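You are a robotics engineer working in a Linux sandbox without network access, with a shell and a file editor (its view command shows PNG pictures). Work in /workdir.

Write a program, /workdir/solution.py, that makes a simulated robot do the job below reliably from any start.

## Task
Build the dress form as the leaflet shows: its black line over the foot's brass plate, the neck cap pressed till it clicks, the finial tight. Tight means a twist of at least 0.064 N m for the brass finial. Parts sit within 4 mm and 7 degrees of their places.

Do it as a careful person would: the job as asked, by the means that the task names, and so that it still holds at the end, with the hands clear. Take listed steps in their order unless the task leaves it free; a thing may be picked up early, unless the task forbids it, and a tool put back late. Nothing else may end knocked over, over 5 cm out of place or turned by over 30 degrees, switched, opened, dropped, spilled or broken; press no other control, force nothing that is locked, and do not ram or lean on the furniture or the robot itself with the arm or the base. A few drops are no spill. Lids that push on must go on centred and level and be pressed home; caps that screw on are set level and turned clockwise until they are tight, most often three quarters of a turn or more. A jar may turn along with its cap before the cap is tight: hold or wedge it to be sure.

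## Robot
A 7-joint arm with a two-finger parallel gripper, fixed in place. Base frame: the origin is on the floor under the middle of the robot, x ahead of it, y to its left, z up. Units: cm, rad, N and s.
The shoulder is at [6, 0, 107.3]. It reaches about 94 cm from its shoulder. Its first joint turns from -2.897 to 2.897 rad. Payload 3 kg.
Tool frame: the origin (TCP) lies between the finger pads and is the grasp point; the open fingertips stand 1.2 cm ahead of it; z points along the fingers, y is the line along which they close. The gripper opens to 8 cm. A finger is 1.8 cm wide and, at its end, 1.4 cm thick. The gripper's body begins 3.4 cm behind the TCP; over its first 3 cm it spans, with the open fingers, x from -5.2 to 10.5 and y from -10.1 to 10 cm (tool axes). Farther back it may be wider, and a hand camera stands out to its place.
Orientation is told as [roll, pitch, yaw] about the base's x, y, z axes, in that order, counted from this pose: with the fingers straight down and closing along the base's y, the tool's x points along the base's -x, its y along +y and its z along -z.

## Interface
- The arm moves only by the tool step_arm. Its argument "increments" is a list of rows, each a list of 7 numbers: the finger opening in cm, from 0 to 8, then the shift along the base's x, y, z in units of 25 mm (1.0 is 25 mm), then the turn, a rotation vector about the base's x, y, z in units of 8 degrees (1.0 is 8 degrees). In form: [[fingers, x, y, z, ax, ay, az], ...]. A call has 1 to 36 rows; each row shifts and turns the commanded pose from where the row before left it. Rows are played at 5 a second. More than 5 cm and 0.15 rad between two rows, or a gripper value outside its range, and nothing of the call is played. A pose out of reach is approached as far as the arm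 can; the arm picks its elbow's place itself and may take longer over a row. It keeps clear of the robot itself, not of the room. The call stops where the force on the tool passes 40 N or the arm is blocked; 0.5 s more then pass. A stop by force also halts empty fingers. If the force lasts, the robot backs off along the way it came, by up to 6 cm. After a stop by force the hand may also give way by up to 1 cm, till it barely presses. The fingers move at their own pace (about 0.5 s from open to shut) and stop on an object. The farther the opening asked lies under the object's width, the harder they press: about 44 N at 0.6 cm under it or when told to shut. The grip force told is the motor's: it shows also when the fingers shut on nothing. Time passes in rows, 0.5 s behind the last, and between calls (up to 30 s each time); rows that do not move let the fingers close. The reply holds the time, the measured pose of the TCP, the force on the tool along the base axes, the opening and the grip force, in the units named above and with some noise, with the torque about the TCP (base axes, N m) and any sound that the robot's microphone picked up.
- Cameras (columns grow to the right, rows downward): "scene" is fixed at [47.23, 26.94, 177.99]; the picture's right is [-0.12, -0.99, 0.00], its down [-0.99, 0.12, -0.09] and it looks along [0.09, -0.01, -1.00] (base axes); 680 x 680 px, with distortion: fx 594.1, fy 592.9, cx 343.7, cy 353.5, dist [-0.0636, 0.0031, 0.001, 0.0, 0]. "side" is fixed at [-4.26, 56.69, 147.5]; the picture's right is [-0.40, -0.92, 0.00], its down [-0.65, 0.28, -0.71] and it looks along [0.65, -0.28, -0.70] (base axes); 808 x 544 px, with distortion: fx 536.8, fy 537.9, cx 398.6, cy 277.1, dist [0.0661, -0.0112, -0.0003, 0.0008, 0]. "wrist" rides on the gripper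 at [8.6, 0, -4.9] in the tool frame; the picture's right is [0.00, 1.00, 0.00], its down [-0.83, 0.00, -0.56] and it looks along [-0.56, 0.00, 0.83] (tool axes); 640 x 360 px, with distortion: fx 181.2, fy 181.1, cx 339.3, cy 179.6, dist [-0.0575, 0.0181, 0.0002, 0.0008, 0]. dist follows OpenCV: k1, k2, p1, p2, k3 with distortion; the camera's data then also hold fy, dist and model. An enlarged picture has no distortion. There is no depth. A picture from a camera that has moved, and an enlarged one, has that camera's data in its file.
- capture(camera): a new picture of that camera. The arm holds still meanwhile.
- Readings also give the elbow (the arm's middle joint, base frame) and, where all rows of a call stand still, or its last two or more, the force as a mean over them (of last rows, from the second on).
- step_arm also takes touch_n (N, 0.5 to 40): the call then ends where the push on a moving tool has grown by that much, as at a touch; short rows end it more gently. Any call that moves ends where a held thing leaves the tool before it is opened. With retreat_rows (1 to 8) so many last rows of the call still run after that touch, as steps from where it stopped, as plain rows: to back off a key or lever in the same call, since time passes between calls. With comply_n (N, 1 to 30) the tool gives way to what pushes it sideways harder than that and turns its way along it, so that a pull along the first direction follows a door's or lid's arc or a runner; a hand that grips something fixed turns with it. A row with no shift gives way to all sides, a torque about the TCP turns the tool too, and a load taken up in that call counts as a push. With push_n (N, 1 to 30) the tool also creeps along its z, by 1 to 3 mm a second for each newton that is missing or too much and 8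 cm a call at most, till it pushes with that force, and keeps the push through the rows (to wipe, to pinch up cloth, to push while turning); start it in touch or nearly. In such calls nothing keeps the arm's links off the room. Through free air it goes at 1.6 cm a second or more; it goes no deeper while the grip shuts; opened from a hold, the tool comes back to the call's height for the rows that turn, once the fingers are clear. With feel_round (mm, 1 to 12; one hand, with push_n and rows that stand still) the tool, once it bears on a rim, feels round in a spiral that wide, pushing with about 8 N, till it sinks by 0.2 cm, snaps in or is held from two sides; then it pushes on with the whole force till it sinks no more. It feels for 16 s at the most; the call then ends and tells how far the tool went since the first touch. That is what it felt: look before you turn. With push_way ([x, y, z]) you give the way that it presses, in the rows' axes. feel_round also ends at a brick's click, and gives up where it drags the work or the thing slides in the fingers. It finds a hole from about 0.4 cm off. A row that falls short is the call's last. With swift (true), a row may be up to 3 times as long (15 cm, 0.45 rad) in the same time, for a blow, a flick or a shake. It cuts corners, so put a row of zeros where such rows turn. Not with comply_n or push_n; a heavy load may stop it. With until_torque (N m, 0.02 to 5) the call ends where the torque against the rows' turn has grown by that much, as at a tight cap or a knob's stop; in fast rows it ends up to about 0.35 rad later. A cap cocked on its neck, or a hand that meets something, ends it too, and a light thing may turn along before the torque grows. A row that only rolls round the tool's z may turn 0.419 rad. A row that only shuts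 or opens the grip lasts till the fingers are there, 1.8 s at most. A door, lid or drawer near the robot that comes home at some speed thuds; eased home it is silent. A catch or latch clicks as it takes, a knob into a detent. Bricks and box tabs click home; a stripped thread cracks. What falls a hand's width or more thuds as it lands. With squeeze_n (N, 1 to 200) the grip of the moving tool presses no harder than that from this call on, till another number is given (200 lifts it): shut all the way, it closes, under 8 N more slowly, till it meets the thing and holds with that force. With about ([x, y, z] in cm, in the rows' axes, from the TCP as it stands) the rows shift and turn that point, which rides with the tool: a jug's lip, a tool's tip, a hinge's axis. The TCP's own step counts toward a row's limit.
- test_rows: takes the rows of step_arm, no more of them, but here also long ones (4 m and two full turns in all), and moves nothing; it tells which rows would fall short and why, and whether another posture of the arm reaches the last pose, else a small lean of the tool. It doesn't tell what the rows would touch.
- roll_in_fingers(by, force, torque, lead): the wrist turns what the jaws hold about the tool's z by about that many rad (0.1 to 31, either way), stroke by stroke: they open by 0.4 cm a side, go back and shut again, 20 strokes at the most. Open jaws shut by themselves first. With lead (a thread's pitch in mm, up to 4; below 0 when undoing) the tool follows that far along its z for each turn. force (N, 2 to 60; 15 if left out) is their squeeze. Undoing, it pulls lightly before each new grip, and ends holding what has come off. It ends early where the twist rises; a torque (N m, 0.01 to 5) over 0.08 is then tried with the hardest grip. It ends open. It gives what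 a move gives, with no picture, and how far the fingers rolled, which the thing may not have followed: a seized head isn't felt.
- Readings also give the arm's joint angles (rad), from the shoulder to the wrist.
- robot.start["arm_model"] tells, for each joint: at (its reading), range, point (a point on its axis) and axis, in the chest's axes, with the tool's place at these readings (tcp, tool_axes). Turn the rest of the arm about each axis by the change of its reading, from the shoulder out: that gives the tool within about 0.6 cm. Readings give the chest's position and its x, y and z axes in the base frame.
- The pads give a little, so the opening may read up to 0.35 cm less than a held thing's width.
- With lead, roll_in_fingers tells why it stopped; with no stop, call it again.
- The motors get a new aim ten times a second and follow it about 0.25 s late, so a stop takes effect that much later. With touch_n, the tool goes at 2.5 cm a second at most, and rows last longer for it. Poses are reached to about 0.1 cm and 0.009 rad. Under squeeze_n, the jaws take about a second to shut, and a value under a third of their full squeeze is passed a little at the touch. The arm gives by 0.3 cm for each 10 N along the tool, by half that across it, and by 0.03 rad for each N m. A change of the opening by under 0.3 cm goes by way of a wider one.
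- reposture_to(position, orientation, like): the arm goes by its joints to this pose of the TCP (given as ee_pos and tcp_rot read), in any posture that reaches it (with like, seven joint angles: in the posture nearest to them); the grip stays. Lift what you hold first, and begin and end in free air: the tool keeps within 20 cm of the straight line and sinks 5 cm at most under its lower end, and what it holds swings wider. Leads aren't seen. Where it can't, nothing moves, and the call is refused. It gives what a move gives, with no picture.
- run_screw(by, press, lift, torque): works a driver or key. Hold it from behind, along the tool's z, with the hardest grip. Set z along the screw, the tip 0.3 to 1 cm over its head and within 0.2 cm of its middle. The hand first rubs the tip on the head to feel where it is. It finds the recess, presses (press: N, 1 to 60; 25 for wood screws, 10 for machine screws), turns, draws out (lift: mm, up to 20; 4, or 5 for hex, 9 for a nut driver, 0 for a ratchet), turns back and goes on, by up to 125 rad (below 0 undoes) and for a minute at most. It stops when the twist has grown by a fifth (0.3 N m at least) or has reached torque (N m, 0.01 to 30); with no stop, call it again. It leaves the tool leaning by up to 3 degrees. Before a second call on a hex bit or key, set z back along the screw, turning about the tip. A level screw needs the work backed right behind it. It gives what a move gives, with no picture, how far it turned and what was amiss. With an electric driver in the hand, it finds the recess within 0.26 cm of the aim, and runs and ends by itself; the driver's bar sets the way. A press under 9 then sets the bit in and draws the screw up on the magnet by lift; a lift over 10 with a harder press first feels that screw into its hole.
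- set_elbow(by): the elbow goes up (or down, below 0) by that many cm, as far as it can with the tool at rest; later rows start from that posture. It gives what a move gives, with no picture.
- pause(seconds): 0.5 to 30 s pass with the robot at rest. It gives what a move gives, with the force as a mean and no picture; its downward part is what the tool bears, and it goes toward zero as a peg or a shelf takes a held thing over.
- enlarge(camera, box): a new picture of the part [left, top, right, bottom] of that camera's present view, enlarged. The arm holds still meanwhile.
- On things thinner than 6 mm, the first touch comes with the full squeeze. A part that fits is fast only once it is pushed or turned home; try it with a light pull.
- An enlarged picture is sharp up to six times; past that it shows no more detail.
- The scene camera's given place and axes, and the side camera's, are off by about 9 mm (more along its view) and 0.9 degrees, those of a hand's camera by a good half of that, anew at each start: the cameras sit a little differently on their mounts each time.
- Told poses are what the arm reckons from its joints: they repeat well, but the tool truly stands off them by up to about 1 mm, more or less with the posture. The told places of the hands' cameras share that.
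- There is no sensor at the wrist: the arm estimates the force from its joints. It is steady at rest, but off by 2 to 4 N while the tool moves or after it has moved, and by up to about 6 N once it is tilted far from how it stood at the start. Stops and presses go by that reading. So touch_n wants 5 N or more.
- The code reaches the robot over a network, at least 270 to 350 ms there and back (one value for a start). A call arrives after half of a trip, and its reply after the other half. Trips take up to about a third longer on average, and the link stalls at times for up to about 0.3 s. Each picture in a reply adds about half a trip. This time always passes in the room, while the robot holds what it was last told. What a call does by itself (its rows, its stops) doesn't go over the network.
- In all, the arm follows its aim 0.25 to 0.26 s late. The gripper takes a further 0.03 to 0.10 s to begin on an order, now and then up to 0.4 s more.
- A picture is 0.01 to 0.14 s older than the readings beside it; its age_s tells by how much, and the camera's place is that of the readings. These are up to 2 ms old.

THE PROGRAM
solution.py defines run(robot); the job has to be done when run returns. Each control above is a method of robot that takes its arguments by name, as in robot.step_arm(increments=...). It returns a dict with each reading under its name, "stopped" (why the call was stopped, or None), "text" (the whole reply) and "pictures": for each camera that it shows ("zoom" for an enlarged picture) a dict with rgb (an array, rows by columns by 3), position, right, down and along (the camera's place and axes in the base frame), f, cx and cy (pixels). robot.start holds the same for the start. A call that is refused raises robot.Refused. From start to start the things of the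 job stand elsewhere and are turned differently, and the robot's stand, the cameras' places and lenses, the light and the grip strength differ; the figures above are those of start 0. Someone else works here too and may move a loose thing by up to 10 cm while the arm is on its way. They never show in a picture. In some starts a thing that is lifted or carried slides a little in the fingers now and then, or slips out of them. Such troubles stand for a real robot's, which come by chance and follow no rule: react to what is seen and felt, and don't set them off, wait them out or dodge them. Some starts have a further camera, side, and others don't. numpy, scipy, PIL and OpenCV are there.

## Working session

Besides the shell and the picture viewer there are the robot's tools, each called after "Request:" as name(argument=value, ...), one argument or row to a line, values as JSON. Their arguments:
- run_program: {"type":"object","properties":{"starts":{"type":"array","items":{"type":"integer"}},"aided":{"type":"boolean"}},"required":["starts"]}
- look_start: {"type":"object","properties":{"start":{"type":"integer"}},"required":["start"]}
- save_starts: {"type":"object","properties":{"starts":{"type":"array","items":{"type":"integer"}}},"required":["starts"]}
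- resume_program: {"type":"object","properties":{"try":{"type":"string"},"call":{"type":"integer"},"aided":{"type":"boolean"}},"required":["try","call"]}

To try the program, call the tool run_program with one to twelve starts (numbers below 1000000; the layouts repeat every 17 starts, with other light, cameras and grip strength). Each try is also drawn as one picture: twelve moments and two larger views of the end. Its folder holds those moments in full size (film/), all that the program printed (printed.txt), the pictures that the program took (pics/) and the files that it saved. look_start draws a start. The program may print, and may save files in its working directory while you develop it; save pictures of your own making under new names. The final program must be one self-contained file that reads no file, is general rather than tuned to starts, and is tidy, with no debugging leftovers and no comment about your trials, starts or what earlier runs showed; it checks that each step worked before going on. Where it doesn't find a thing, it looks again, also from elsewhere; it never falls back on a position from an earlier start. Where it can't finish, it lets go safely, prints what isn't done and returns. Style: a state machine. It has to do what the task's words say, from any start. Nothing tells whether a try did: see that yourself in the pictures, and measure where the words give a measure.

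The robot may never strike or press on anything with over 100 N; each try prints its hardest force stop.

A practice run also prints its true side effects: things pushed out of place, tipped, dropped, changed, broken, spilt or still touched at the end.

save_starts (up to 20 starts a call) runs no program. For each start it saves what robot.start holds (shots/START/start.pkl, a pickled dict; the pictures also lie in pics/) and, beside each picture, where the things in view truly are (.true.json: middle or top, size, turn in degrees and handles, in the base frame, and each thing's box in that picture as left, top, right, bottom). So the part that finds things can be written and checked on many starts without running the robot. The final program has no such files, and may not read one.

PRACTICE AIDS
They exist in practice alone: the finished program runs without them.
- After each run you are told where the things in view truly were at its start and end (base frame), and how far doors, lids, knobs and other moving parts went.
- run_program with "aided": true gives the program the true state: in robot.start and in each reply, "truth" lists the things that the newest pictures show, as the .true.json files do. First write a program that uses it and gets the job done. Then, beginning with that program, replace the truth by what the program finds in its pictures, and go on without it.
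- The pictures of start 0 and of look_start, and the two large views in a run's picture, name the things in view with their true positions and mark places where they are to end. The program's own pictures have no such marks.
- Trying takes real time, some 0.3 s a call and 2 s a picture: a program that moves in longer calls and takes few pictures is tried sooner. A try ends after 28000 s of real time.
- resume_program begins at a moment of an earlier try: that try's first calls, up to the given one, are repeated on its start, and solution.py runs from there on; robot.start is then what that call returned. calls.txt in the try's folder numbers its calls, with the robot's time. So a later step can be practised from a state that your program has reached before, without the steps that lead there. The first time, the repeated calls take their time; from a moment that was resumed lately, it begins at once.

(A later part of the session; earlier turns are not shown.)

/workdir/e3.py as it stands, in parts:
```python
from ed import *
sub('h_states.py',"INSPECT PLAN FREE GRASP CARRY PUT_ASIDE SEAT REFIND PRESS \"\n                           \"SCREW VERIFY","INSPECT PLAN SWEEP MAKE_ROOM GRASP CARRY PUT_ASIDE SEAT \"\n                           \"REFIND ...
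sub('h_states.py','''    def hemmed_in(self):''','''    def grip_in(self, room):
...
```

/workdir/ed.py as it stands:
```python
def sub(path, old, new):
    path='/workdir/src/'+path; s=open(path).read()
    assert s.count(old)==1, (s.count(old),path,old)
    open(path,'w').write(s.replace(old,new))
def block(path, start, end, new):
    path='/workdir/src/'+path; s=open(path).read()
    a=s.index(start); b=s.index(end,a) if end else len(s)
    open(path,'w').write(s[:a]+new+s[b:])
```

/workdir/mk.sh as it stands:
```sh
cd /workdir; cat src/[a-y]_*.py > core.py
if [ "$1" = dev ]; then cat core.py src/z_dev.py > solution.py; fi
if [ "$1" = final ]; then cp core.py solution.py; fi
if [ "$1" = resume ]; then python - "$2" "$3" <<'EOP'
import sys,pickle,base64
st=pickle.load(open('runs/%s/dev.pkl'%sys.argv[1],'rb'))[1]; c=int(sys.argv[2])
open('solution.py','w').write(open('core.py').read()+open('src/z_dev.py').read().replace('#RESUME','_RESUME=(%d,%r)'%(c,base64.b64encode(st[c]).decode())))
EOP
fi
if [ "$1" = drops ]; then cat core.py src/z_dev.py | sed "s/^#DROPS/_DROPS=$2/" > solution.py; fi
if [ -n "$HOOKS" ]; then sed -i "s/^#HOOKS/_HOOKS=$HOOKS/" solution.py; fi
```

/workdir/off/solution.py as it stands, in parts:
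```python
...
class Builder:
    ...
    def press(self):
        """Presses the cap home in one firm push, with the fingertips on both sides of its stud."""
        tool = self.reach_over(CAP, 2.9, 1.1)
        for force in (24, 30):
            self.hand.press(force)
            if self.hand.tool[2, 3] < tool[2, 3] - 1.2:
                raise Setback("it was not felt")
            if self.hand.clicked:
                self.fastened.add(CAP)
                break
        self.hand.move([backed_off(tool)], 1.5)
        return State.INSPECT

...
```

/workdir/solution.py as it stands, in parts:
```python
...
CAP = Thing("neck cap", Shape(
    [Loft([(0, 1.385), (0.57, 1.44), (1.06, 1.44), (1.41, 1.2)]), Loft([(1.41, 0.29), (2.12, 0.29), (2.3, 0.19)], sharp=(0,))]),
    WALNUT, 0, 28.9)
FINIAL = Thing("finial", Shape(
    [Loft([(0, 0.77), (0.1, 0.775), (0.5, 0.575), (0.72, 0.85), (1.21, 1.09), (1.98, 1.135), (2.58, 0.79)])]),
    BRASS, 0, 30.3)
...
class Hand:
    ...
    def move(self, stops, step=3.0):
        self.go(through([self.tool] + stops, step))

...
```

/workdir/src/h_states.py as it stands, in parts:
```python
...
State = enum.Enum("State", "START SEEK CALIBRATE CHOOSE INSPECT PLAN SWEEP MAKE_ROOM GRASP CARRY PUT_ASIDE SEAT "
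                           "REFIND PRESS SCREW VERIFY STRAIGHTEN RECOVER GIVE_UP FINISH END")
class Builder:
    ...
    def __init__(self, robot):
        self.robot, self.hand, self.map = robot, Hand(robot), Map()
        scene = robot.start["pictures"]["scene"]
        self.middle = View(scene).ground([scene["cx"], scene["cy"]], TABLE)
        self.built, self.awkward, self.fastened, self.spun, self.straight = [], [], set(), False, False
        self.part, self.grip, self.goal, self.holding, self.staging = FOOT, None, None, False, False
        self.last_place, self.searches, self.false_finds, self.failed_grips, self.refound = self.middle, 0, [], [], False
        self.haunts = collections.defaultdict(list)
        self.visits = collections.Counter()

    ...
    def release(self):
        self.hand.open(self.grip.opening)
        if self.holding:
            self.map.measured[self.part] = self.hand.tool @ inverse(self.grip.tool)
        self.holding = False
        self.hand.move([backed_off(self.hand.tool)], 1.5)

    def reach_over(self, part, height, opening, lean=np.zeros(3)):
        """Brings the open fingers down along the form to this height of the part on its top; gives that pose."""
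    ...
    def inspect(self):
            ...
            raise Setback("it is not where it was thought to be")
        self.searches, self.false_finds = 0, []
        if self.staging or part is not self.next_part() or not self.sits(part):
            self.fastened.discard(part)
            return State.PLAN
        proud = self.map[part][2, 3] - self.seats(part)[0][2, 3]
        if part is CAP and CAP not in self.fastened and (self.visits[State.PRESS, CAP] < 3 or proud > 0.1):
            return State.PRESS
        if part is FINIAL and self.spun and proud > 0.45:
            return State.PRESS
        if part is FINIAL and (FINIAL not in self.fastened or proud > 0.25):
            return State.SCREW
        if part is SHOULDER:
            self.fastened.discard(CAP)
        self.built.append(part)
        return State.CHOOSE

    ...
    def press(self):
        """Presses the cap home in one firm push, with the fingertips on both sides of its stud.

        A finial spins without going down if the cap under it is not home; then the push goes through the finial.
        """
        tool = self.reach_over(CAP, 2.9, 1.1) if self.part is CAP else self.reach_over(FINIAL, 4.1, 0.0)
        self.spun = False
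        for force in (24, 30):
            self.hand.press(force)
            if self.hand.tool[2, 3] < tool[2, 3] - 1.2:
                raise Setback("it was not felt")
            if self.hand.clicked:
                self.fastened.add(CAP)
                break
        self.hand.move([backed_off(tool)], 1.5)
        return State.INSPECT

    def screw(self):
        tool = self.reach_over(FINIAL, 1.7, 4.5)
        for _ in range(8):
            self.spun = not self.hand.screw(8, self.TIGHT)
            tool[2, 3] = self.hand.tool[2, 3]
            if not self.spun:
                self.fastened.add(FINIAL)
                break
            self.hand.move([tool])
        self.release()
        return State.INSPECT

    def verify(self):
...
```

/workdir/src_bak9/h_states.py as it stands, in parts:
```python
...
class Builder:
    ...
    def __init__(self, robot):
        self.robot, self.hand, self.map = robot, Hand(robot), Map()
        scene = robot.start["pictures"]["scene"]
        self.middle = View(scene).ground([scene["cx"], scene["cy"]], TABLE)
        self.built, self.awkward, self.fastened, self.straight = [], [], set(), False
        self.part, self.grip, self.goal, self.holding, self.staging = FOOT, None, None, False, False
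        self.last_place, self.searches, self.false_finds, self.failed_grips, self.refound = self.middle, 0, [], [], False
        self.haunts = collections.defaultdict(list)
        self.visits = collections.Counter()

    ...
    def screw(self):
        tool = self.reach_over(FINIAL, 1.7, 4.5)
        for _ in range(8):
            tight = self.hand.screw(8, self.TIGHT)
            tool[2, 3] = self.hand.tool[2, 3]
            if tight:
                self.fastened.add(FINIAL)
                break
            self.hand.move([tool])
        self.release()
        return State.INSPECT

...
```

Request:
run_program(
  starts=[602,604,607,900,901,902,903,904],
  aided=true,
)

```text
start 602: the program ran to its end; ended at 1283 s after 530 calls; force stops 0; side effects: none; picture: runs/042_start602/film.png
truly, at the start (base frame, cm): dress form foot middle [63.1, 30.3, 75.2], turned 158.0 degrees; pin cushion middle [37.5, 24.9, 74.9], turned 14.0 degrees; turned post middle [47.2, 41.5, 79.6], turned -45.0 degrees; oval plate middle [23.8, 49.6, 76.2], turned 28.0 degrees; hip section middle [82.7, 17.9, 78.2], turned -3.0 degrees; waist section middle [55.8, 43.7, 78.1], turned 139.0 degrees; bust section middle [79.0, 1.3, 77.9], turned -70.0 degrees; shoulder section middle [34.4, 41.3, 78.1], turned -168.0 degrees; neck cap middle [56.0, 15.3, 75.1], turned -58.0 degrees; brass finial middle [66.8, 1.8, 76.2], turned -135.0 degrees; dress form parts board middle [79.3, 9.3, 74.4], turned -45.0 degrees
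truly, at the end (base frame, cm): dress form foot middle [63.1, 30.3, 75.2], turned 158.0 degrees; pin cushion middle [63.2, 30.3, 77.3], turned -174.0 degrees; turned post middle [63.1, 30.3, 79.5], turned -23.0 degrees; oval plate middle [63.1, 30.3, 84.0], turned 157.0 degrees; hip section middle [63.1, 30.2, 86.9], turned 156.0 degrees; waist section middle [63.2, 30.3, 91.6], turned 154.0 degrees; bust section middle [63.3, 30.7, 96.0], turned 154.0 degrees; shoulder section middle [63.2, 30.4, 100.4], turned 154.0 degrees; neck cap middle [63.2, 30.3, 104.2], turned 76.0 degrees; brass finial middle [63.2, 30.3, 106.4], turned 80.0 degrees; dress form leaflet middle [79.2, 47.7, 87.3], turned -42.0 degrees
oval plate, carry: the arm was stopped: stopped in row 10: the held thing left the tool; the commanded pose is now the measured one
waist section, carry: the arm was stopped: stopped in row 9: the held thing left the tool; the commanded pose is now the measured one
shoulder section, carry: the arm was stopped: stopped in row 15: the held thing left the tool; the commanded pose is now the measured one
real 1750 s, clock 1282, calls 530

start 604: the program ran to its end; ended at 1253 s after 433 calls; force stops 0; side effects: none; picture: runs/042_start604/film.png
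truly, at the start (base frame, cm): dress form foot middle [50.8, 26.7, 75.2], turned 55.0 degrees; pin cushion middle [53.0, 50.9, 75.7], turned -59.0 degrees; turned post middle [43.2, 45.3, 79.6], turned -47.0 degrees; oval plate middle [33.9, 51.1, 76.2], turned 121.0 degrees; hip section middle [87.2, 12.3, 78.2], turned 99.0 degrees; waist section middle [29.2, 64.7, 77.9], turned 105.0 degrees; bust section middle [65.6, 21.6, 77.9], turned -46.0 degrees; shoulder section middle [18.8, 50.2, 78.1], turned -80.0 degrees; neck cap middle [64.5, -2.0, 75.7], turned -160.0 degrees; brass finial middle [76.4, -3.2, 76.2], turned -31.0 degrees; dress form parts board middle [37.8, 51.2, 75.2], turned -47.0 degrees
truly, at the end (base frame, cm): dress form foot middle [50.8, 26.7, 75.2], turned 55.0 degrees; pin cushion middle [50.8, 26.7, 77.3], turned 146.0 degrees; turned post middle [50.8, 26.7, 79.5], turned -128.0 degrees; oval plate middle [50.8, 26.7, 84.0], turned 50.0 degrees; hip section middle [50.7, 26.8, 86.9], turned 50.0 degrees; waist section middle [50.8, 26.7, 91.6], turned 50.0 degrees; bust section middle [51.2, 26.3, 96.0], turned 49.0 degrees; shoulder section middle [51.0, 26.5, 100.4], turned 48.0 degrees; neck cap middle [50.9, 26.6, 104.2], turned 74.0 degrees; brass finial middle [50.9, 26.6, 106.4], turned 86.0 degrees; dress form leaflet middle [75.3, 52.1, 87.3], turned -47.0 degrees
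real 1787 s, clock 1253, calls 433

start 607: the program ran to its end; ended at 1365 s after 606 calls; force stops 0; side effects: none; picture: runs/042_start607/film.png
truly, at the start (base frame, cm): dress form foot middle [58.3, 29.3, 75.2], turned -85.0 degrees; pin cushion middle [53.5, 3.8, 75.3], turned -158.0 degrees; turned post middle [43.6, 38.0, 79.6], turned -45.0 degrees; oval plate middle [24.1, 32.6, 75.9], turned 160.0 degrees; hip section middle [82.6, -1.6, 78.2], turned -18.0 degrees; waist section middle [32.0, 38.4, 78.1], turned -50.0 degrees; bust section middle [74.7, 20.3, 77.9], turned 147.0 degrees; shoulder section middle [50.7, 59.8, 77.3], turned -162.0 degrees; neck cap middle [42.2, 19.1, 75.1], turned -64.0 degrees; brass finial middle [50.4, 12.9, 75.4], turned -122.0 degrees; dress form parts board middle [38.0, 43.6, 75.2], turned -45.0 degrees; dress form leaflet middle [77.2, 42.3, 87.3], turned -46.0 degrees
truly, at the end (base frame, cm): dress form foot middle [58.3, 29.3, 75.2], turned -85.0 degrees; pin cushion middle [58.4, 29.3, 77.3], turned -155.0 degrees; turned post middle [58.3, 29.3, 79.5], turned -85.0 degrees; oval plate middle [58.3, 29.3, 84.0], turned 94.0 degrees; hip section middle [58.5, 29.3, 86.9], turned -88.0 degrees; waist section middle [58.3, 29.3, 91.6], turned -87.0 degrees; bust section middle [57.9, 29.3, 96.0], turned -85.0 degrees; shoulder section middle [58.2, 29.3, 100.4], turned -86.0 degrees; neck cap middle [58.3, 29.3, 104.0], turned 156.0 degrees; brass finial middle [58.3, 29.3, 105.7], turned 134.0 degrees
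bust section, grasp: it is no longer where it was measured
bust section, inspect: it is not where it was thought to be
neck cap, inspect: it is not where it was thought to be
neck cap, inspect: it is not where it was thought to be
The dress form is built.
real 1747 s, clock 1365, calls 606

start 900: the program ran to its end; ended at 1013 s after 571 calls; force stops 0; side effects: form finial on the floor; picture: runs/042_start900/film.png
truly, at the start (base frame, cm): dress form foot middle [58.4, 26.2, 75.2], turned 73.0 degrees; pin cushion middle [33.1, 39.3, 75.7], turned -164.0 degrees; turned post middle [47.2, 41.5, 79.6], turned -45.0 degrees; oval plate middle [54.7, 40.5, 76.2], turned 53.0 degrees; hip section middle [84.6, 7.9, 78.2], turned -132.0 degrees; waist section middle [33.6, 54.2, 78.1], turned -77.0 degrees; bust section middle [50.5, 14.5, 77.1], turned -63.0 degrees; shoulder section middle [50.0, 61.1, 77.9], turned 13.0 degrees; neck cap middle [75.4, -4.9, 75.9], turned -59.0 degrees; brass finial middle [59.1, -1.3, 75.1], turned -48.0 degrees; dress form parts board middle [41.5, 47.2, 75.2], turned -45.0 degrees; dress form parts board middle [78.9, 8.3, 74.4], turned -45.0 degrees; dress form leaflet middle [79.9, 47.4, 87.3], turned -48.0 degrees
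truly, at the end (base frame, cm): dress form foot middle [58.4, 26.2, 75.2], turned 73.0 degrees; pin cushion middle [58.5, 26.1, 77.3], turned -2.0 degrees; turned post middle [58.5, 26.2, 79.5], turned -107.0 degrees; oval plate middle [58.5, 26.2, 84.0], turned 73.0 degrees; hip section middle [58.3, 26.3, 86.9], turned 73.0 degrees; waist section middle [58.5, 26.2, 91.6], turned 73.0 degrees; bust section middle [58.9, 26.1, 96.0], turned 73.0 degrees; shoulder section middle [58.6, 26.1, 100.4], turned 72.0 degrees; neck cap middle [58.5, 26.2, 104.0], turned -16.0 degrees; brass finial middle [24.3, 6.7, 1.2], turned -85.0 degrees
finial, grasp: it is no longer where it was measured
finial, carry: the arm was stopped while it set its elbow
finial, inspect: it is not where it was thought to be
finial, inspect: it is not where it was thought to be
finial, inspect: it is not where it was thought to be
finial, inspect: it is not where it was thought to be
Not done: the finial, the check of the black line over the brass plate
real 1260 s, clock 1013, calls 571

start 901: the program ran to its end; ended at 940 s after 402 calls; force stops 0; side effects: none; picture: runs/042_start901/film.png
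truly, at the start (base frame, cm): dress form foot middle [60.0, 36.6, 75.2], turned 71.0 degrees; pin cushion middle [53.7, 52.5, 75.7], turned -72.0 degrees; turned post middle [47.0, 48.9, 79.6], turned -45.0 degrees; oval plate middle [39.0, 61.2, 76.2], turned -147.0 degrees; hip section middle [82.1, 8.5, 78.2], turned -114.0 degrees; waist section middle [27.3, 41.8, 77.3], turned 155.0 degrees; bust section middle [71.5, 25.2, 77.9], turned 110.0 degrees; shoulder section middle [51.1, 68.6, 77.8], turned -102.0 degrees; neck cap middle [58.0, 10.2, 75.1], turned 83.0 degrees; brass finial middle [90.9, 21.5, 76.2], turned -8.0 degrees
truly, at the end (base frame, cm): dress form foot middle [60.0, 36.6, 75.2], turned 71.0 degrees; pin cushion middle [60.1, 36.6, 77.3], turned -120.0 degrees; turned post middle [60.0, 36.6, 79.5], turned -108.0 degrees; oval plate middle [60.0, 36.6, 84.0], turned 73.0 degrees; hip section middle [59.8, 36.6, 86.9], turned 72.0 degrees; waist section middle [60.0, 36.5, 91.6], turned 70.0 degrees; bust section middle [60.4, 36.4, 96.0], turned 72.0 degrees; shoulder section middle [60.1, 36.5, 100.4], turned 74.0 degrees; neck cap middle [60.0, 36.5, 104.0], turned 110.0 degrees; brass finial middle [60.0, 36.5, 105.7], turned 111.0 degrees
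The dress form is built.
real 1284 s, clock 940, calls 402

start 902: the program ran to its end; ended at 1002 s after 450 calls; force stops 0; side effects: none; picture: runs/042_start902/film.png
truly, at the start (base frame, cm): dress form foot middle [60.1, 48.0, 75.2], turned -105.0 degrees; pin cushion middle [48.6, 36.5, 74.9], turned -23.0 degrees; turned post middle [43.6, 59.2, 79.6], turned -45.0 degrees; oval plate middle [19.0, 66.8, 76.2], turned 10.0 degrees; hip section middle [87.5, 26.1, 78.2], turned 5.0 degrees; waist section middle [49.0, 64.1, 78.1], turned -134.0 degrees; bust section middle [78.5, 16.2, 77.9], turned 130.0 degrees; shoulder section middle [34.9, 77.0, 78.1], turned -67.0 degrees; neck cap middle [59.2, 16.5, 75.1], turned -81.0 degrees; brass finial middle [76.4, 37.5, 76.2], turned 160.0 degrees
truly, at the end (base frame, cm): dress form foot middle [60.1, 48.0, 75.2], turned -105.0 degrees; pin cushion middle [60.1, 48.0, 77.3], turned -174.0 degrees; turned post middle [60.1, 48.0, 79.5], turned 75.0 degrees; oval plate middle [60.1, 48.0, 84.0], turned -103.0 degrees; hip section middle [60.3, 47.9, 86.9], turned -105.0 degrees; waist section middle [60.1, 47.9, 91.6], turned -106.0 degrees; bust section middle [59.7, 48.1, 96.0], turned -104.0 degrees; shoulder section middle [60.0, 48.0, 100.4], turned -105.0 degrees; neck cap middle [60.1, 48.0, 104.2], turned -82.0 degrees; brass finial middle [60.1, 48.0, 105.8], turned -20.0 degrees
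The dress form is built.
real 1317 s, clock 1001, calls 450

start 903: the program ran to its end; ended at 1071 s after 456 calls; force stops 0; side effects: none; picture: runs/042_start903/film.png
truly, at the start (base frame, cm): dress form foot middle [49.6, 27.8, 75.2], turned 24.0 degrees; pin cushion middle [39.9, 19.6, 74.9], turned -115.0 degrees; turned post middle [36.2, 38.0, 79.6], turned -41.0 degrees; oval plate middle [25.2, 57.0, 76.2], turned -79.0 degrees; hip section middle [85.4, 2.9, 78.1], turned 175.0 degrees; waist section middle [27.7, 24.8, 78.0], turned 5.0 degrees; bust section middle [72.8, -4.6, 77.9], turned 152.0 degrees; shoulder section middle [42.1, 47.5, 78.1], turned -54.0 degrees; neck cap middle [55.8, 16.4, 75.9], turned -118.0 degrees; brass finial middle [66.1, 22.0, 76.2], turned -19.0 degrees; dress form parts board middle [30.2, 43.3, 75.2], turned -41.0 degrees; dress form leaflet middle [69.0, 44.5, 87.3], turned -48.0 degrees
truly, at the end (base frame, cm): dress form foot middle [49.7, 27.8, 75.2], turned 24.0 degrees; pin cushion middle [49.7, 27.9, 77.3], turned 134.0 degrees; turned post middle [49.7, 27.8, 79.5], turned -157.0 degrees; oval plate middle [49.7, 27.8, 84.0], turned -157.0 degrees; hip section middle [49.7, 28.0, 86.9], turned 22.0 degrees; waist section middle [49.7, 27.9, 91.6], turned 22.0 degrees; bust section middle [49.9, 27.4, 96.0], turned 24.0 degrees; shoulder section middle [49.8, 27.7, 100.4], turned 25.0 degrees; neck cap middle [49.7, 27.8, 104.0], turned 27.0 degrees; brass finial middle [49.7, 27.8, 105.7], turned 82.0 degrees
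hip section, carry: the arm was stopped: stopped in row 10: the held thing left the tool; the commanded pose is now the measured one
The dress form is built.
real 1497 s, clock 1071, calls 456

start 904: the program ran to its end; ended at 1074 s after 494 calls; force stops 0; side effects: none; picture: runs/042_start904/film.png
truly, at the start (base frame, cm): dress form foot middle [52.2, 20.2, 75.2], turned -42.0 degrees; pin cushion middle [47.7, 39.9, 75.7], turned -115.0 degrees; turned post middle [40.1, 34.4, 79.6], turned -45.0 degrees; oval plate middle [15.7, 42.7, 76.2], turned -56.0 degrees; hip section middle [83.2, -0.1, 78.2], turned 37.0 degrees; waist section middle [29.3, 40.1, 78.1], turned 2.0 degrees; bust section middle [72.0, 8.5, 77.9], turned 40.0 degrees; shoulder section middle [33.3, 59.0, 78.1], turned -95.0 degrees; neck cap middle [56.9, 10.7, 75.6], turned -108.0 degrees; brass finial middle [58.2, -10.7, 75.4], turned 176.0 degrees; dress form parts board middle [71.2, 3.3, 74.4], turned -45.0 degrees; dress form leaflet middle [72.2, 39.7, 87.3], turned -43.0 degrees
truly, at the end (base frame, cm): dress form foot middle [52.2, 20.2, 75.2], turned -42.0 degrees; pin cushion middle [52.3, 20.3, 77.3], turned 83.0 degrees; turned post middle [52.3, 20.2, 79.5], turned 139.0 degrees; oval plate middle [52.3, 20.2, 84.0], turned 140.0 degrees; hip section middle [52.4, 20.3, 86.9], turned -43.0 degrees; waist section middle [52.3, 20.2, 91.6], turned -42.0 degrees; bust section middle [52.0, 19.8, 96.0], turned -41.0 degrees; shoulder section middle [52.2, 19.9, 100.4], turned -41.0 degrees; neck cap middle [52.3, 20.0, 104.0], turned 69.0 degrees; brass finial middle [52.3, 20.0, 105.7], turned 53.0 degrees
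The dress form is built.
real 1450 s, clock 1074, calls 494
```

```bash
cd /workdir; cp final_040.py /tmp/keep.py; for s in 602 604; do echo "#### $s"; sed -n '/SCREW finial/,$p' runs/042_start$s/log.txt | cut -c1-230 | grep -v "recognise" | head -50; done; echo "#### 900"; sed -n '/INSPECT finial/,$p' runs/042_start900/log.txt | cut -c1-260 | head -50
```

```text
#### 602
== #500 t=997 real 1223 SCREW finial  j3 0.04 dq 0.05 
     #507 roll_in_fingers {'by': 8, 'force': 15, 'torque': 0.1, 'lead': 1.0} [63.15, 30.31, 106.71] F [-0.5, 1.3, -1.5] open 3.52 fingers rolled: 7.994 | strokes: 4
     #509 roll_in_fingers {'by': 8, 'force': 15, 'torque': 0.1, 'lead': 1.0} [62.97, 30.32, 106.73] F [-0.8, 0.1, -0.8] open 3.52 fingers rolled: 7.994 | strokes: 4
     #511 roll_in_fingers {'by': 8, 'force': 15, 'torque': 0.1, 'lead': 1.0} [63.2, 30.29, 106.64] F [-1.2, 0.2, -1.4] open 3.52 fingers rolled: 7.994 | strokes: 4
     #513 roll_in_fingers {'by': 8, 'force': 15, 'torque': 0.1, 'lead': 1.0} [63.17, 30.38, 106.77] F [-0.7, 0.2, -0.2] open 3.52 fingers rolled: 7.994 | strokes: 4
     #515 roll_in_fingers {'by': 8, 'force': 15, 'torque': 0.1, 'lead': 1.0} [63.16, 30.34, 106.77] F [0.8, -0.2, -0.6] open 3.52 fingers rolled: 7.994 | strokes: 4
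     #517 roll_in_fingers {'by': 8, 'force': 15, 'torque': 0.1, 'lead': 1.0} [63.06, 30.38, 106.76] F [1.1, 0.2, -0.7] open 3.52 fingers rolled: 7.994 | strokes: 4
     #519 roll_in_fingers {'by': 8, 'force': 15, 'torque': 0.1, 'lead': 1.0} [63.19, 30.28, 106.75] F [-0.5, 0.3, 0.0] open 3.52 fingers rolled: 7.994 | strokes: 4
     #521 roll_in_fingers {'by': 8, 'force': 15, 'torque': 0.1, 'lead': 1.0} [63.12, 30.28, 106.65] F [1.0, 0.7, -1.3] open 3.52 fingers rolled: 7.994 | strokes: 4
== #524 t=1274 real 1740 INSPECT finial  j3 0.30 dq 0.31 
TRUE yaws [('foot', 0), ('post', -1), ('oval', -1), ('hip ', -2), ('wais', -4), ('bust', -4), ('shou', -4)]
#### 604
== #366 t=669 real 776 SCREW finial  j3 0.08 dq 0.09 
     #372 roll_in_fingers {'by': 8, 'force': 15, 'torque': 0.1, 'lead': 1.0} [50.96, 26.57, 106.78] F [-0.6, -0.7, -0.6] open 3.5 fingers rolled: 7.994 | strokes: 4
     #374 roll_in_fingers {'by': 8, 'force': 15, 'torque': 0.1, 'lead': 1.0} [50.77, 26.49, 106.82] F [0.5, -0.6, -0.2] open 3.5 fingers rolled: 7.994 | strokes: 4
     #376 roll_in_fingers {'by': 8, 'force': 15, 'torque': 0.1, 'lead': 1.0} [50.91, 26.6, 106.81] F [0.9, 0.2, -1.6] open 3.53 fingers rolled: 7.994 | strokes: 4
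     #378 roll_in_fingers {'by': 8, 'force': 15, 'torque': 0.1, 'lead': 1.0} [50.92, 26.61, 106.78] F [0.6, -0.7, -0.9] open 3.5 fingers rolled: 7.994 | strokes: 4
     #380 roll_in_fingers {'by': 8, 'force': 15, 'torque': 0.1, 'lead': 1.0} [50.86, 26.66, 106.67] F [0.1, 0.2, -0.3] open 3.53 fingers rolled: 7.994 | strokes: 4
     #382 roll_in_fingers {'by': 8, 'force': 15, 'torque': 0.1, 'lead': 1.0} [50.8, 26.46, 106.64] F [-0.7, -0.1, -0.6] open 3.5 fingers rolled: 7.994 | strokes: 4
     #384 roll_in_fingers {'by': 8, 'force': 15, 'torque': 0.1, 'lead': 1.0} [50.9, 26.59, 106.68] F [-0.4, 0.3, 0.7] open 3.53 fingers rolled: 7.994 | strokes: 4
     #386 roll_in_fingers {'by': 8, 'force': 15, 'torque': 0.1, 'lead': 1.0} [50.77, 26.46, 106.64] F [0.0, 1.3, -1.1] open 3.53 fingers rolled: 7.994 | strokes: 4
== #389 t=943 real 1258 INSPECT finial  j3 0.23 dq 0.24 
== #396 t=953 real 1270 PRESS finial  j3 -0.01 dq 0.01 
     #402 step_arm {'push_n': 24} [51.05, 26.64, 108.83] F [-0.3, 0.7, 23.7] open 0.0 
     #403 step_arm {'push_n': 30} [51.1, 26.69, 108.84] F [-0.5, 0.2, 29.9] open 0.0 
== #405 t=972 real 1296 INSPECT finial  j3 -0.16 dq 0.17 
== #410 t=979 real 1304 SCREW finial  j3 -0.08 dq 0.09 
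     #416 roll_in_fingers {'by': 8, 'force': 15, 'torque': 0.1, 'lead': 1.0} [50.9, 26.45, 106.58] F [-0.1, 0.2, -1.1] open 3.5 fingers rolled: 7.994 | strokes: 4
     #418 roll_in_fingers {'by': 8, 'force': 15, 'torque': 0.1, 'lead': 1.0} [50.94, 26.53, 106.62] F [0.3, 0.8, 0.3] open 3.53 fingers rolled: 7.994 | strokes: 4
     #420 roll_in_fingers {'by': 8, 'force': 15, 'torque': 0.1, 'lead': 1.0} [50.99, 26.55, 106.67] F [0.5, 0.1, -0.4] open 3.5 fingers rolled: 7.994 | strokes: 4
     #422 roll_in_fingers {'by': 8, 'force': 15, 'torque': 0.1, 'lead': 1.0} [50.95, 26.53, 106.62] F [-0.9, -0.1, 0.2] open 3.5 fingers rolled: 7.994 | strokes: 4
     #424 roll_in_fingers {'by': 8, 'force': 15, 'torque': 0.1, 'lead': 1.0} [50.91, 26.53, 106.62] F [0.0, 0.1, -0.2] open 3.53 fingers rolled: 7.994 | strokes: 4
     #426 roll_in_fingers {'by': 8, 'force': 15, 'torque': 0.1, 'lead': 1.0} [50.87, 26.47, 106.63] F [0.7, -0.1, -0.5] open 3.5 fingers rolled: 7.994 | strokes: 4
     #428 roll_in_fingers {'by': 8, 'force': 15, 'torque': 0.1, 'lead': 1.0} [50.76, 26.61, 106.55] F [-0.3, 0.6, -0.7] open 3.53 fingers rolled: 7.994 | strokes: 4
     #430 roll_in_fingers {'by': 8, 'force': 15, 'torque': 0.1, 'lead': 1.0} [50.97, 26.56, 106.53] F [0.1, 0.6, -1.9] open 3.56 fingers rolled: 7.994 | strokes: 4
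TRUE yaws [('foot', 0), ('post', -3), ('oval', -5), ('hip ', -5), ('wais', -5), ('bust', -6), ('shou', -7)]
#### 900
== #307 t=589 real 748 INSPECT finial  j3 0.12 dq 0.11 
   recognise finial 0.77 [0.77] moved [ 0.06 -0.01 -0.11] err [-0.04 -0.05  0.12] yaw 0.0 tilt 89.8/90 cpu 1.1
   recognise finial 0.82 [0.86 0.77] moved [-0.03  0.01 -0.04] err [-0.07 -0.03  0.07] yaw 0.0 tilt 90.2/90 cpu 1.6
== #311 t=599 real 761 PLAN finial  j3 -0.14 dq 0.15 
== #311 t=599 real 763 GRASP finial  j3 -0.14 dq 0.15 grip pitch -66 cost 4.2
   fit grasp finial [0.25] moved [0.01 0.02 0.01] -0.0 err [-3.46 -0.62 -0.02] yaw 0.0 tilt 90.3/90
PRINT finial, grasp: it is no longer where it was measured
== #316 t=610 real 773 RECOVER finial  j3 -0.16 dq 0.16 
== #318 t=614 real 775 CHOOSE finial  j3 -0.15 dq 0.15 
== #318 t=614 real 775 INSPECT finial  j3 -0.15 dq 0.15 
   recognise finial 0.85 [0.85] moved [ 3.19  0.8  -0.  ] err [-0.13 -0.05 -0.04] yaw 0.0 tilt 90.7/90 cpu 0.9
   recognise finial 0.86 [0.88 0.84] moved [ 0.    0.01 -0.01] err [-0.12 -0.05 -0.03] yaw 0.0 tilt 89.8/90 cpu 1.4
== #326 t=626 real 791 PLAN finial  j3 -0.11 dq 0.10 
== #326 t=626 real 794 GRASP finial  j3 -0.11 dq 0.10 grip pitch -72 cost 4.3
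   fit grasp finial [0.88] moved [-0.    0.02  0.02] -0.0 err [-0.12 -0.03 -0.01] yaw 0.0 tilt 90.1/90
     #332 step_arm {'touch_n': 6} [62.84, -0.66, 75.76] F [1.4, 0.0, -0.7] open 4.48 
   creep from [0.89 0.42 2.84] to [ 0.09 -0.13  0.02] turn [-0.3  -0.09  0.07]
     #333 step_arm {'squeeze_n': 40} [62.82, -0.61, 75.75] F [2.2, -0.6, -1.3] open 2.16 
== #334 t=647 real 811 CARRY finial  j3 -0.01 dq 0.01 
   in_hand 0.83 shift [0.06 0.03 0.03] turn [-0.18  0.83  0.58] err [-0.08 -0.14  0.07] yaw 0.0 tilt 90.9/90
     #336 step_arm {} [59.43, 12.39, 99.96] F [0.0, -2.4, -0.8] open 0.0 heard: thud
     #337 reposture_to {} [59.44, 12.39, 99.95] F [-0.1, -2.3, -1.0] open 0.0 heard: thud, thud | stopped: the held thing left the tool; the commanded pose is now the measured one
PRINT finial, carry: the arm was stopped while it set its elbow
== #337 t=652 real 818 RECOVER finial  j3 0.29 dq 0.28 
== #339 t=655 real 821 CHOOSE finial  j3 0.26 dq 0.26 
== #339 t=655 real 821 INSPECT neck cap  j3 0.26 dq 0.26 
   recognise neck cap 0.92 [0.92] moved [ 0.02  0.02 -0.05] err [ 0.09 -0.02 -0.02] yaw 0.0 tilt 0.6/0 cpu 0.1
   recognise neck cap 0.88 [0.87 0.89] moved [-0.05 -0.04  0.05] err [ 0.04 -0.06  0.03] yaw 0.0 tilt 0.6/0 cpu 0.2
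== #348 t=668 real 835 CHOOSE neck cap  j3 0.23 dq 0.24 
== #348 t=668 real 835 SEEK finial  j3 0.23 dq 0.24 
   located finial
== #363 t=682 real 868 INSPECT finial  j3 0.02 dq 0.02 
   recognise finial 0.23 [0.23] moved [ 1.13 -5.35 -0.35] err [ 38.64 -13.48  74.79] yaw 0.0 tilt 24.6/90 cpu 1.4
   recognise finial 0.13 [0.19 0.06] moved [ 1.41 -1.99  1.32] err [38.79 -9.62 76.43] yaw 0.0 tilt 27.3/90 cpu 2.3
PRINT finial, inspect: it is not where it was thought to be
== #376 t=717 real 899 RECOVER finial  j3 0.06 dq 0.05 
== #378 t=722 real 903 CHOOSE finial  j3 0.03 dq 0.02 
== #378 t=722 real 903 SEEK finial  j3 0.03 dq 0.02 
   located finial
== #385 t=726 real 914 INSPECT finial  j3 0.12 dq 0.13 
   recognise finial 0.62 [0.62] moved [-1.87 -0.54  0.65] err [ 32.08  18.94 104.98] yaw 0.0 tilt 13.8/90 cpu 0.1
   recognise finial 0.19 [0.15 0.24] moved [1.56 2.45 0.34] err [ 33.28  21.   105.1 ] yaw 0.0 tilt 37.0/90 cpu 0.3
   find_form 0.73 err [ 0.03 -0.08 -0.03] yaw 0.0 tilt 0.3/0
PRINT finial, inspect: it is not where it was thought to be
== #400 t=753 real 939 RECOVER finial  j3 0.13 dq 0.17 
== #401 t=756 real 941 CHOOSE finial  j3 0.13 dq 0.16 
== #401 t=756 real 941 SEEK finial  j3 0.13 dq 0.16 
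   located finial
== #415 t=766 real 966 INSPECT finial  j3 -0.03 dq 0.04 
   recognise finial 0.21 [0.21] moved [-1.27  1.86 -0.13] err [34.83 -7.08 74.25] yaw 0.0 tilt 71.6/90 cpu 1.5
```

```bash
cd /workdir && python - <<'E'
from ed import *
sub('h_states.py','''        if part is FINIAL and self.spun and proud > 0.45:
            return State.PRESS
''','')
sub('h_states.py','''        """Presses the cap home in one firm push, with the fingertips on both sides of its stud.

        A finial spins without going down if the cap under it is not home; then the push goes through the finial.
        """
        tool = self.reach_over(CAP, 2.9, 1.1) if self.part is CAP else self.reach_over(FINIAL, 4.1, 0.0)
        self.spun = False
''','''        """Presses the cap home in one firm push, with the fingertips on both sides of its stud."""
        tool = self.reach_over(CAP, 2.9, 1.1)
''')
sub('h_states.py','self.fastened, self.spun, self.straight = [], [], set(), False, False','self.fastened, self.straight = [], [], set(), False')
sub('h_states.py','''            self.spun = not self.hand.screw(8, self.TIGHT)
''','''            tight = self.hand.screw(8, self.TIGHT)
''')
sub('h_states.py','            if not self.spun:\n','            if tight:\n')
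sub('h_states.py','''            self.hand.move([tool])
        self.release()
        return State.INSPECT
''','''            self.hand.move([tool])
        self.release()
        return State.INSPECT if tight or self.visits[State.SCREW, FINIAL] < 3 else State.GIVE_UP
''')
E
sh mk.sh final && python -c "import solution" && awk 'length>130' solution.py; diff final_040.py solution.py; python -m pyflakes solution.py 2>&1 | head; cp solution.py final_043.py; cp -r src src_bak10
```

```text
1126,1127c1126,1127
< def grips_of(part, frame):
<     """Ways to grip the part at its holds as it stands or lies, from above or aslant."""
---
> def grips_of(part, frame, askew=False):
>     """Ways to grip the part at its holds as it stands or lies, from above or aslant. Askew, a tenon is pinched by its corners."""
1130,1133c1130,1134
<         for yaw, pitch in itertools.product(range(0, 360, 15 if len(hold.widths) == 1 else 90),
<                                             range(-hold.swing, hold.swing + 1, 6 if down else 12)):
<             across_x, slant = len(hold.widths) > 1 and yaw % 180 != 0, min(abs(pitch), 90) * DEG
<             width = hold.widths[0 if across_x else -1]
---
>         square = len(hold.widths) > 1
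>         yaws = [yaw for yaw in range(0, 360, 15) if askew == (square and yaw % 90 != 0)]
>         for yaw, pitch in itertools.product(yaws, range(-hold.swing, hold.swing + 1, 6 if down else 12)):
>             across_x, slant = square and yaw % 180 != 0, min(abs(pitch), 90) * DEG
>             width = np.abs(heading(yaw * DEG))[1::-1] @ hold.widths if square else hold.widths[0]
1141,1142c1142,1143
<                 yield Grip(inverse(frame) @ tool, width, cost)
<                 yield Grip(inverse(frame) @ tool, width, cost + 2, 0.9)
---
>                 yield Grip(inverse(frame) @ tool, width, cost, pinch=askew)
>                 yield Grip(inverse(frame) @ tool, width, cost + 2, 0.9, pinch=askew)
1226a1228,1230
>     def unhandy(shift):
>         return max(abs(flat_distance(cloud.mean(axis=0) + shift, ARM_ROOT) - 62) - 12, 0)
> 
1228,1230c1232,1233
<         middle = cloud.mean(axis=0) + SWEEP * way
<         free = min(room.tree.query(cloud + SWEEP * way)[0].min(), 3) + room.tree.query(middle + 14 * EZ)[0]
<         return max(abs(flat_distance(middle, ARM_ROOT) - 62) - 12, 0) - free
---
>         moved = cloud + SWEEP * way
>         return unhandy(SWEEP * way) - min(room.tree.query(moved)[0].min(), 3) - room.tree.query(moved.mean(axis=0) + 14 * EZ)[0]
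1232c1235,1236
<     for way in sorted(map(heading, np.arange(16) * np.pi / 8), key=crowding):
---
>     ways = [way for way in map(heading, np.arange(16) * np.pi / 8) if unhandy(SWEEP * way) <= max(unhandy(0) + 0.5, 6)]
>     for way in sorted(ways, key=crowding):
1518a1523
>         """Measures how the part has slid. One that has wedged the fingers apart or shows poorly is to be gripped anew."""
1523c1528,1529
<         if score > PLAUSIBLE:
---
>         turned = angle_between(inverse(held), self.grip.tool) > 10 * DEG
>         if score > (CONVINCING if turned else PLAUSIBLE) and self.hand.opening < self.grip.width + 0.1:
1617a1624,1625
>         if not is_down(frames[0]):
>             choices.append((True, functools.partial(grips_of, askew=True), 40))
1777a1786,1787
>         if part is SHOULDER:
>             self.fastened.discard(CAP)
1810c1820
<         A cap that is on its section stays on it.
---
>         A cap that is on its section stays on it, and is pressed again once the section is back.
1842c1852
<         self.holding, self.failed_grips = True, []
---
>         self.holding, self.failed_grips, grip.width = True, [], hand.opening
1887c1897
<         if hand.tool[2, 3] > resting[2, 3] + 0.45 or not felt or not self.still_held():
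---
>         if hand.tool[2, 3] > resting[2, 3] + (0.19 if part is FINIAL else 0.45) or not felt or not self.still_held():
1931c1941
<         return State.INSPECT
---
>         return State.INSPECT if tight or self.visits[State.SCREW, FINIAL] < 3 else State.GIVE_UP
python3.13: No module named pyflakes
```

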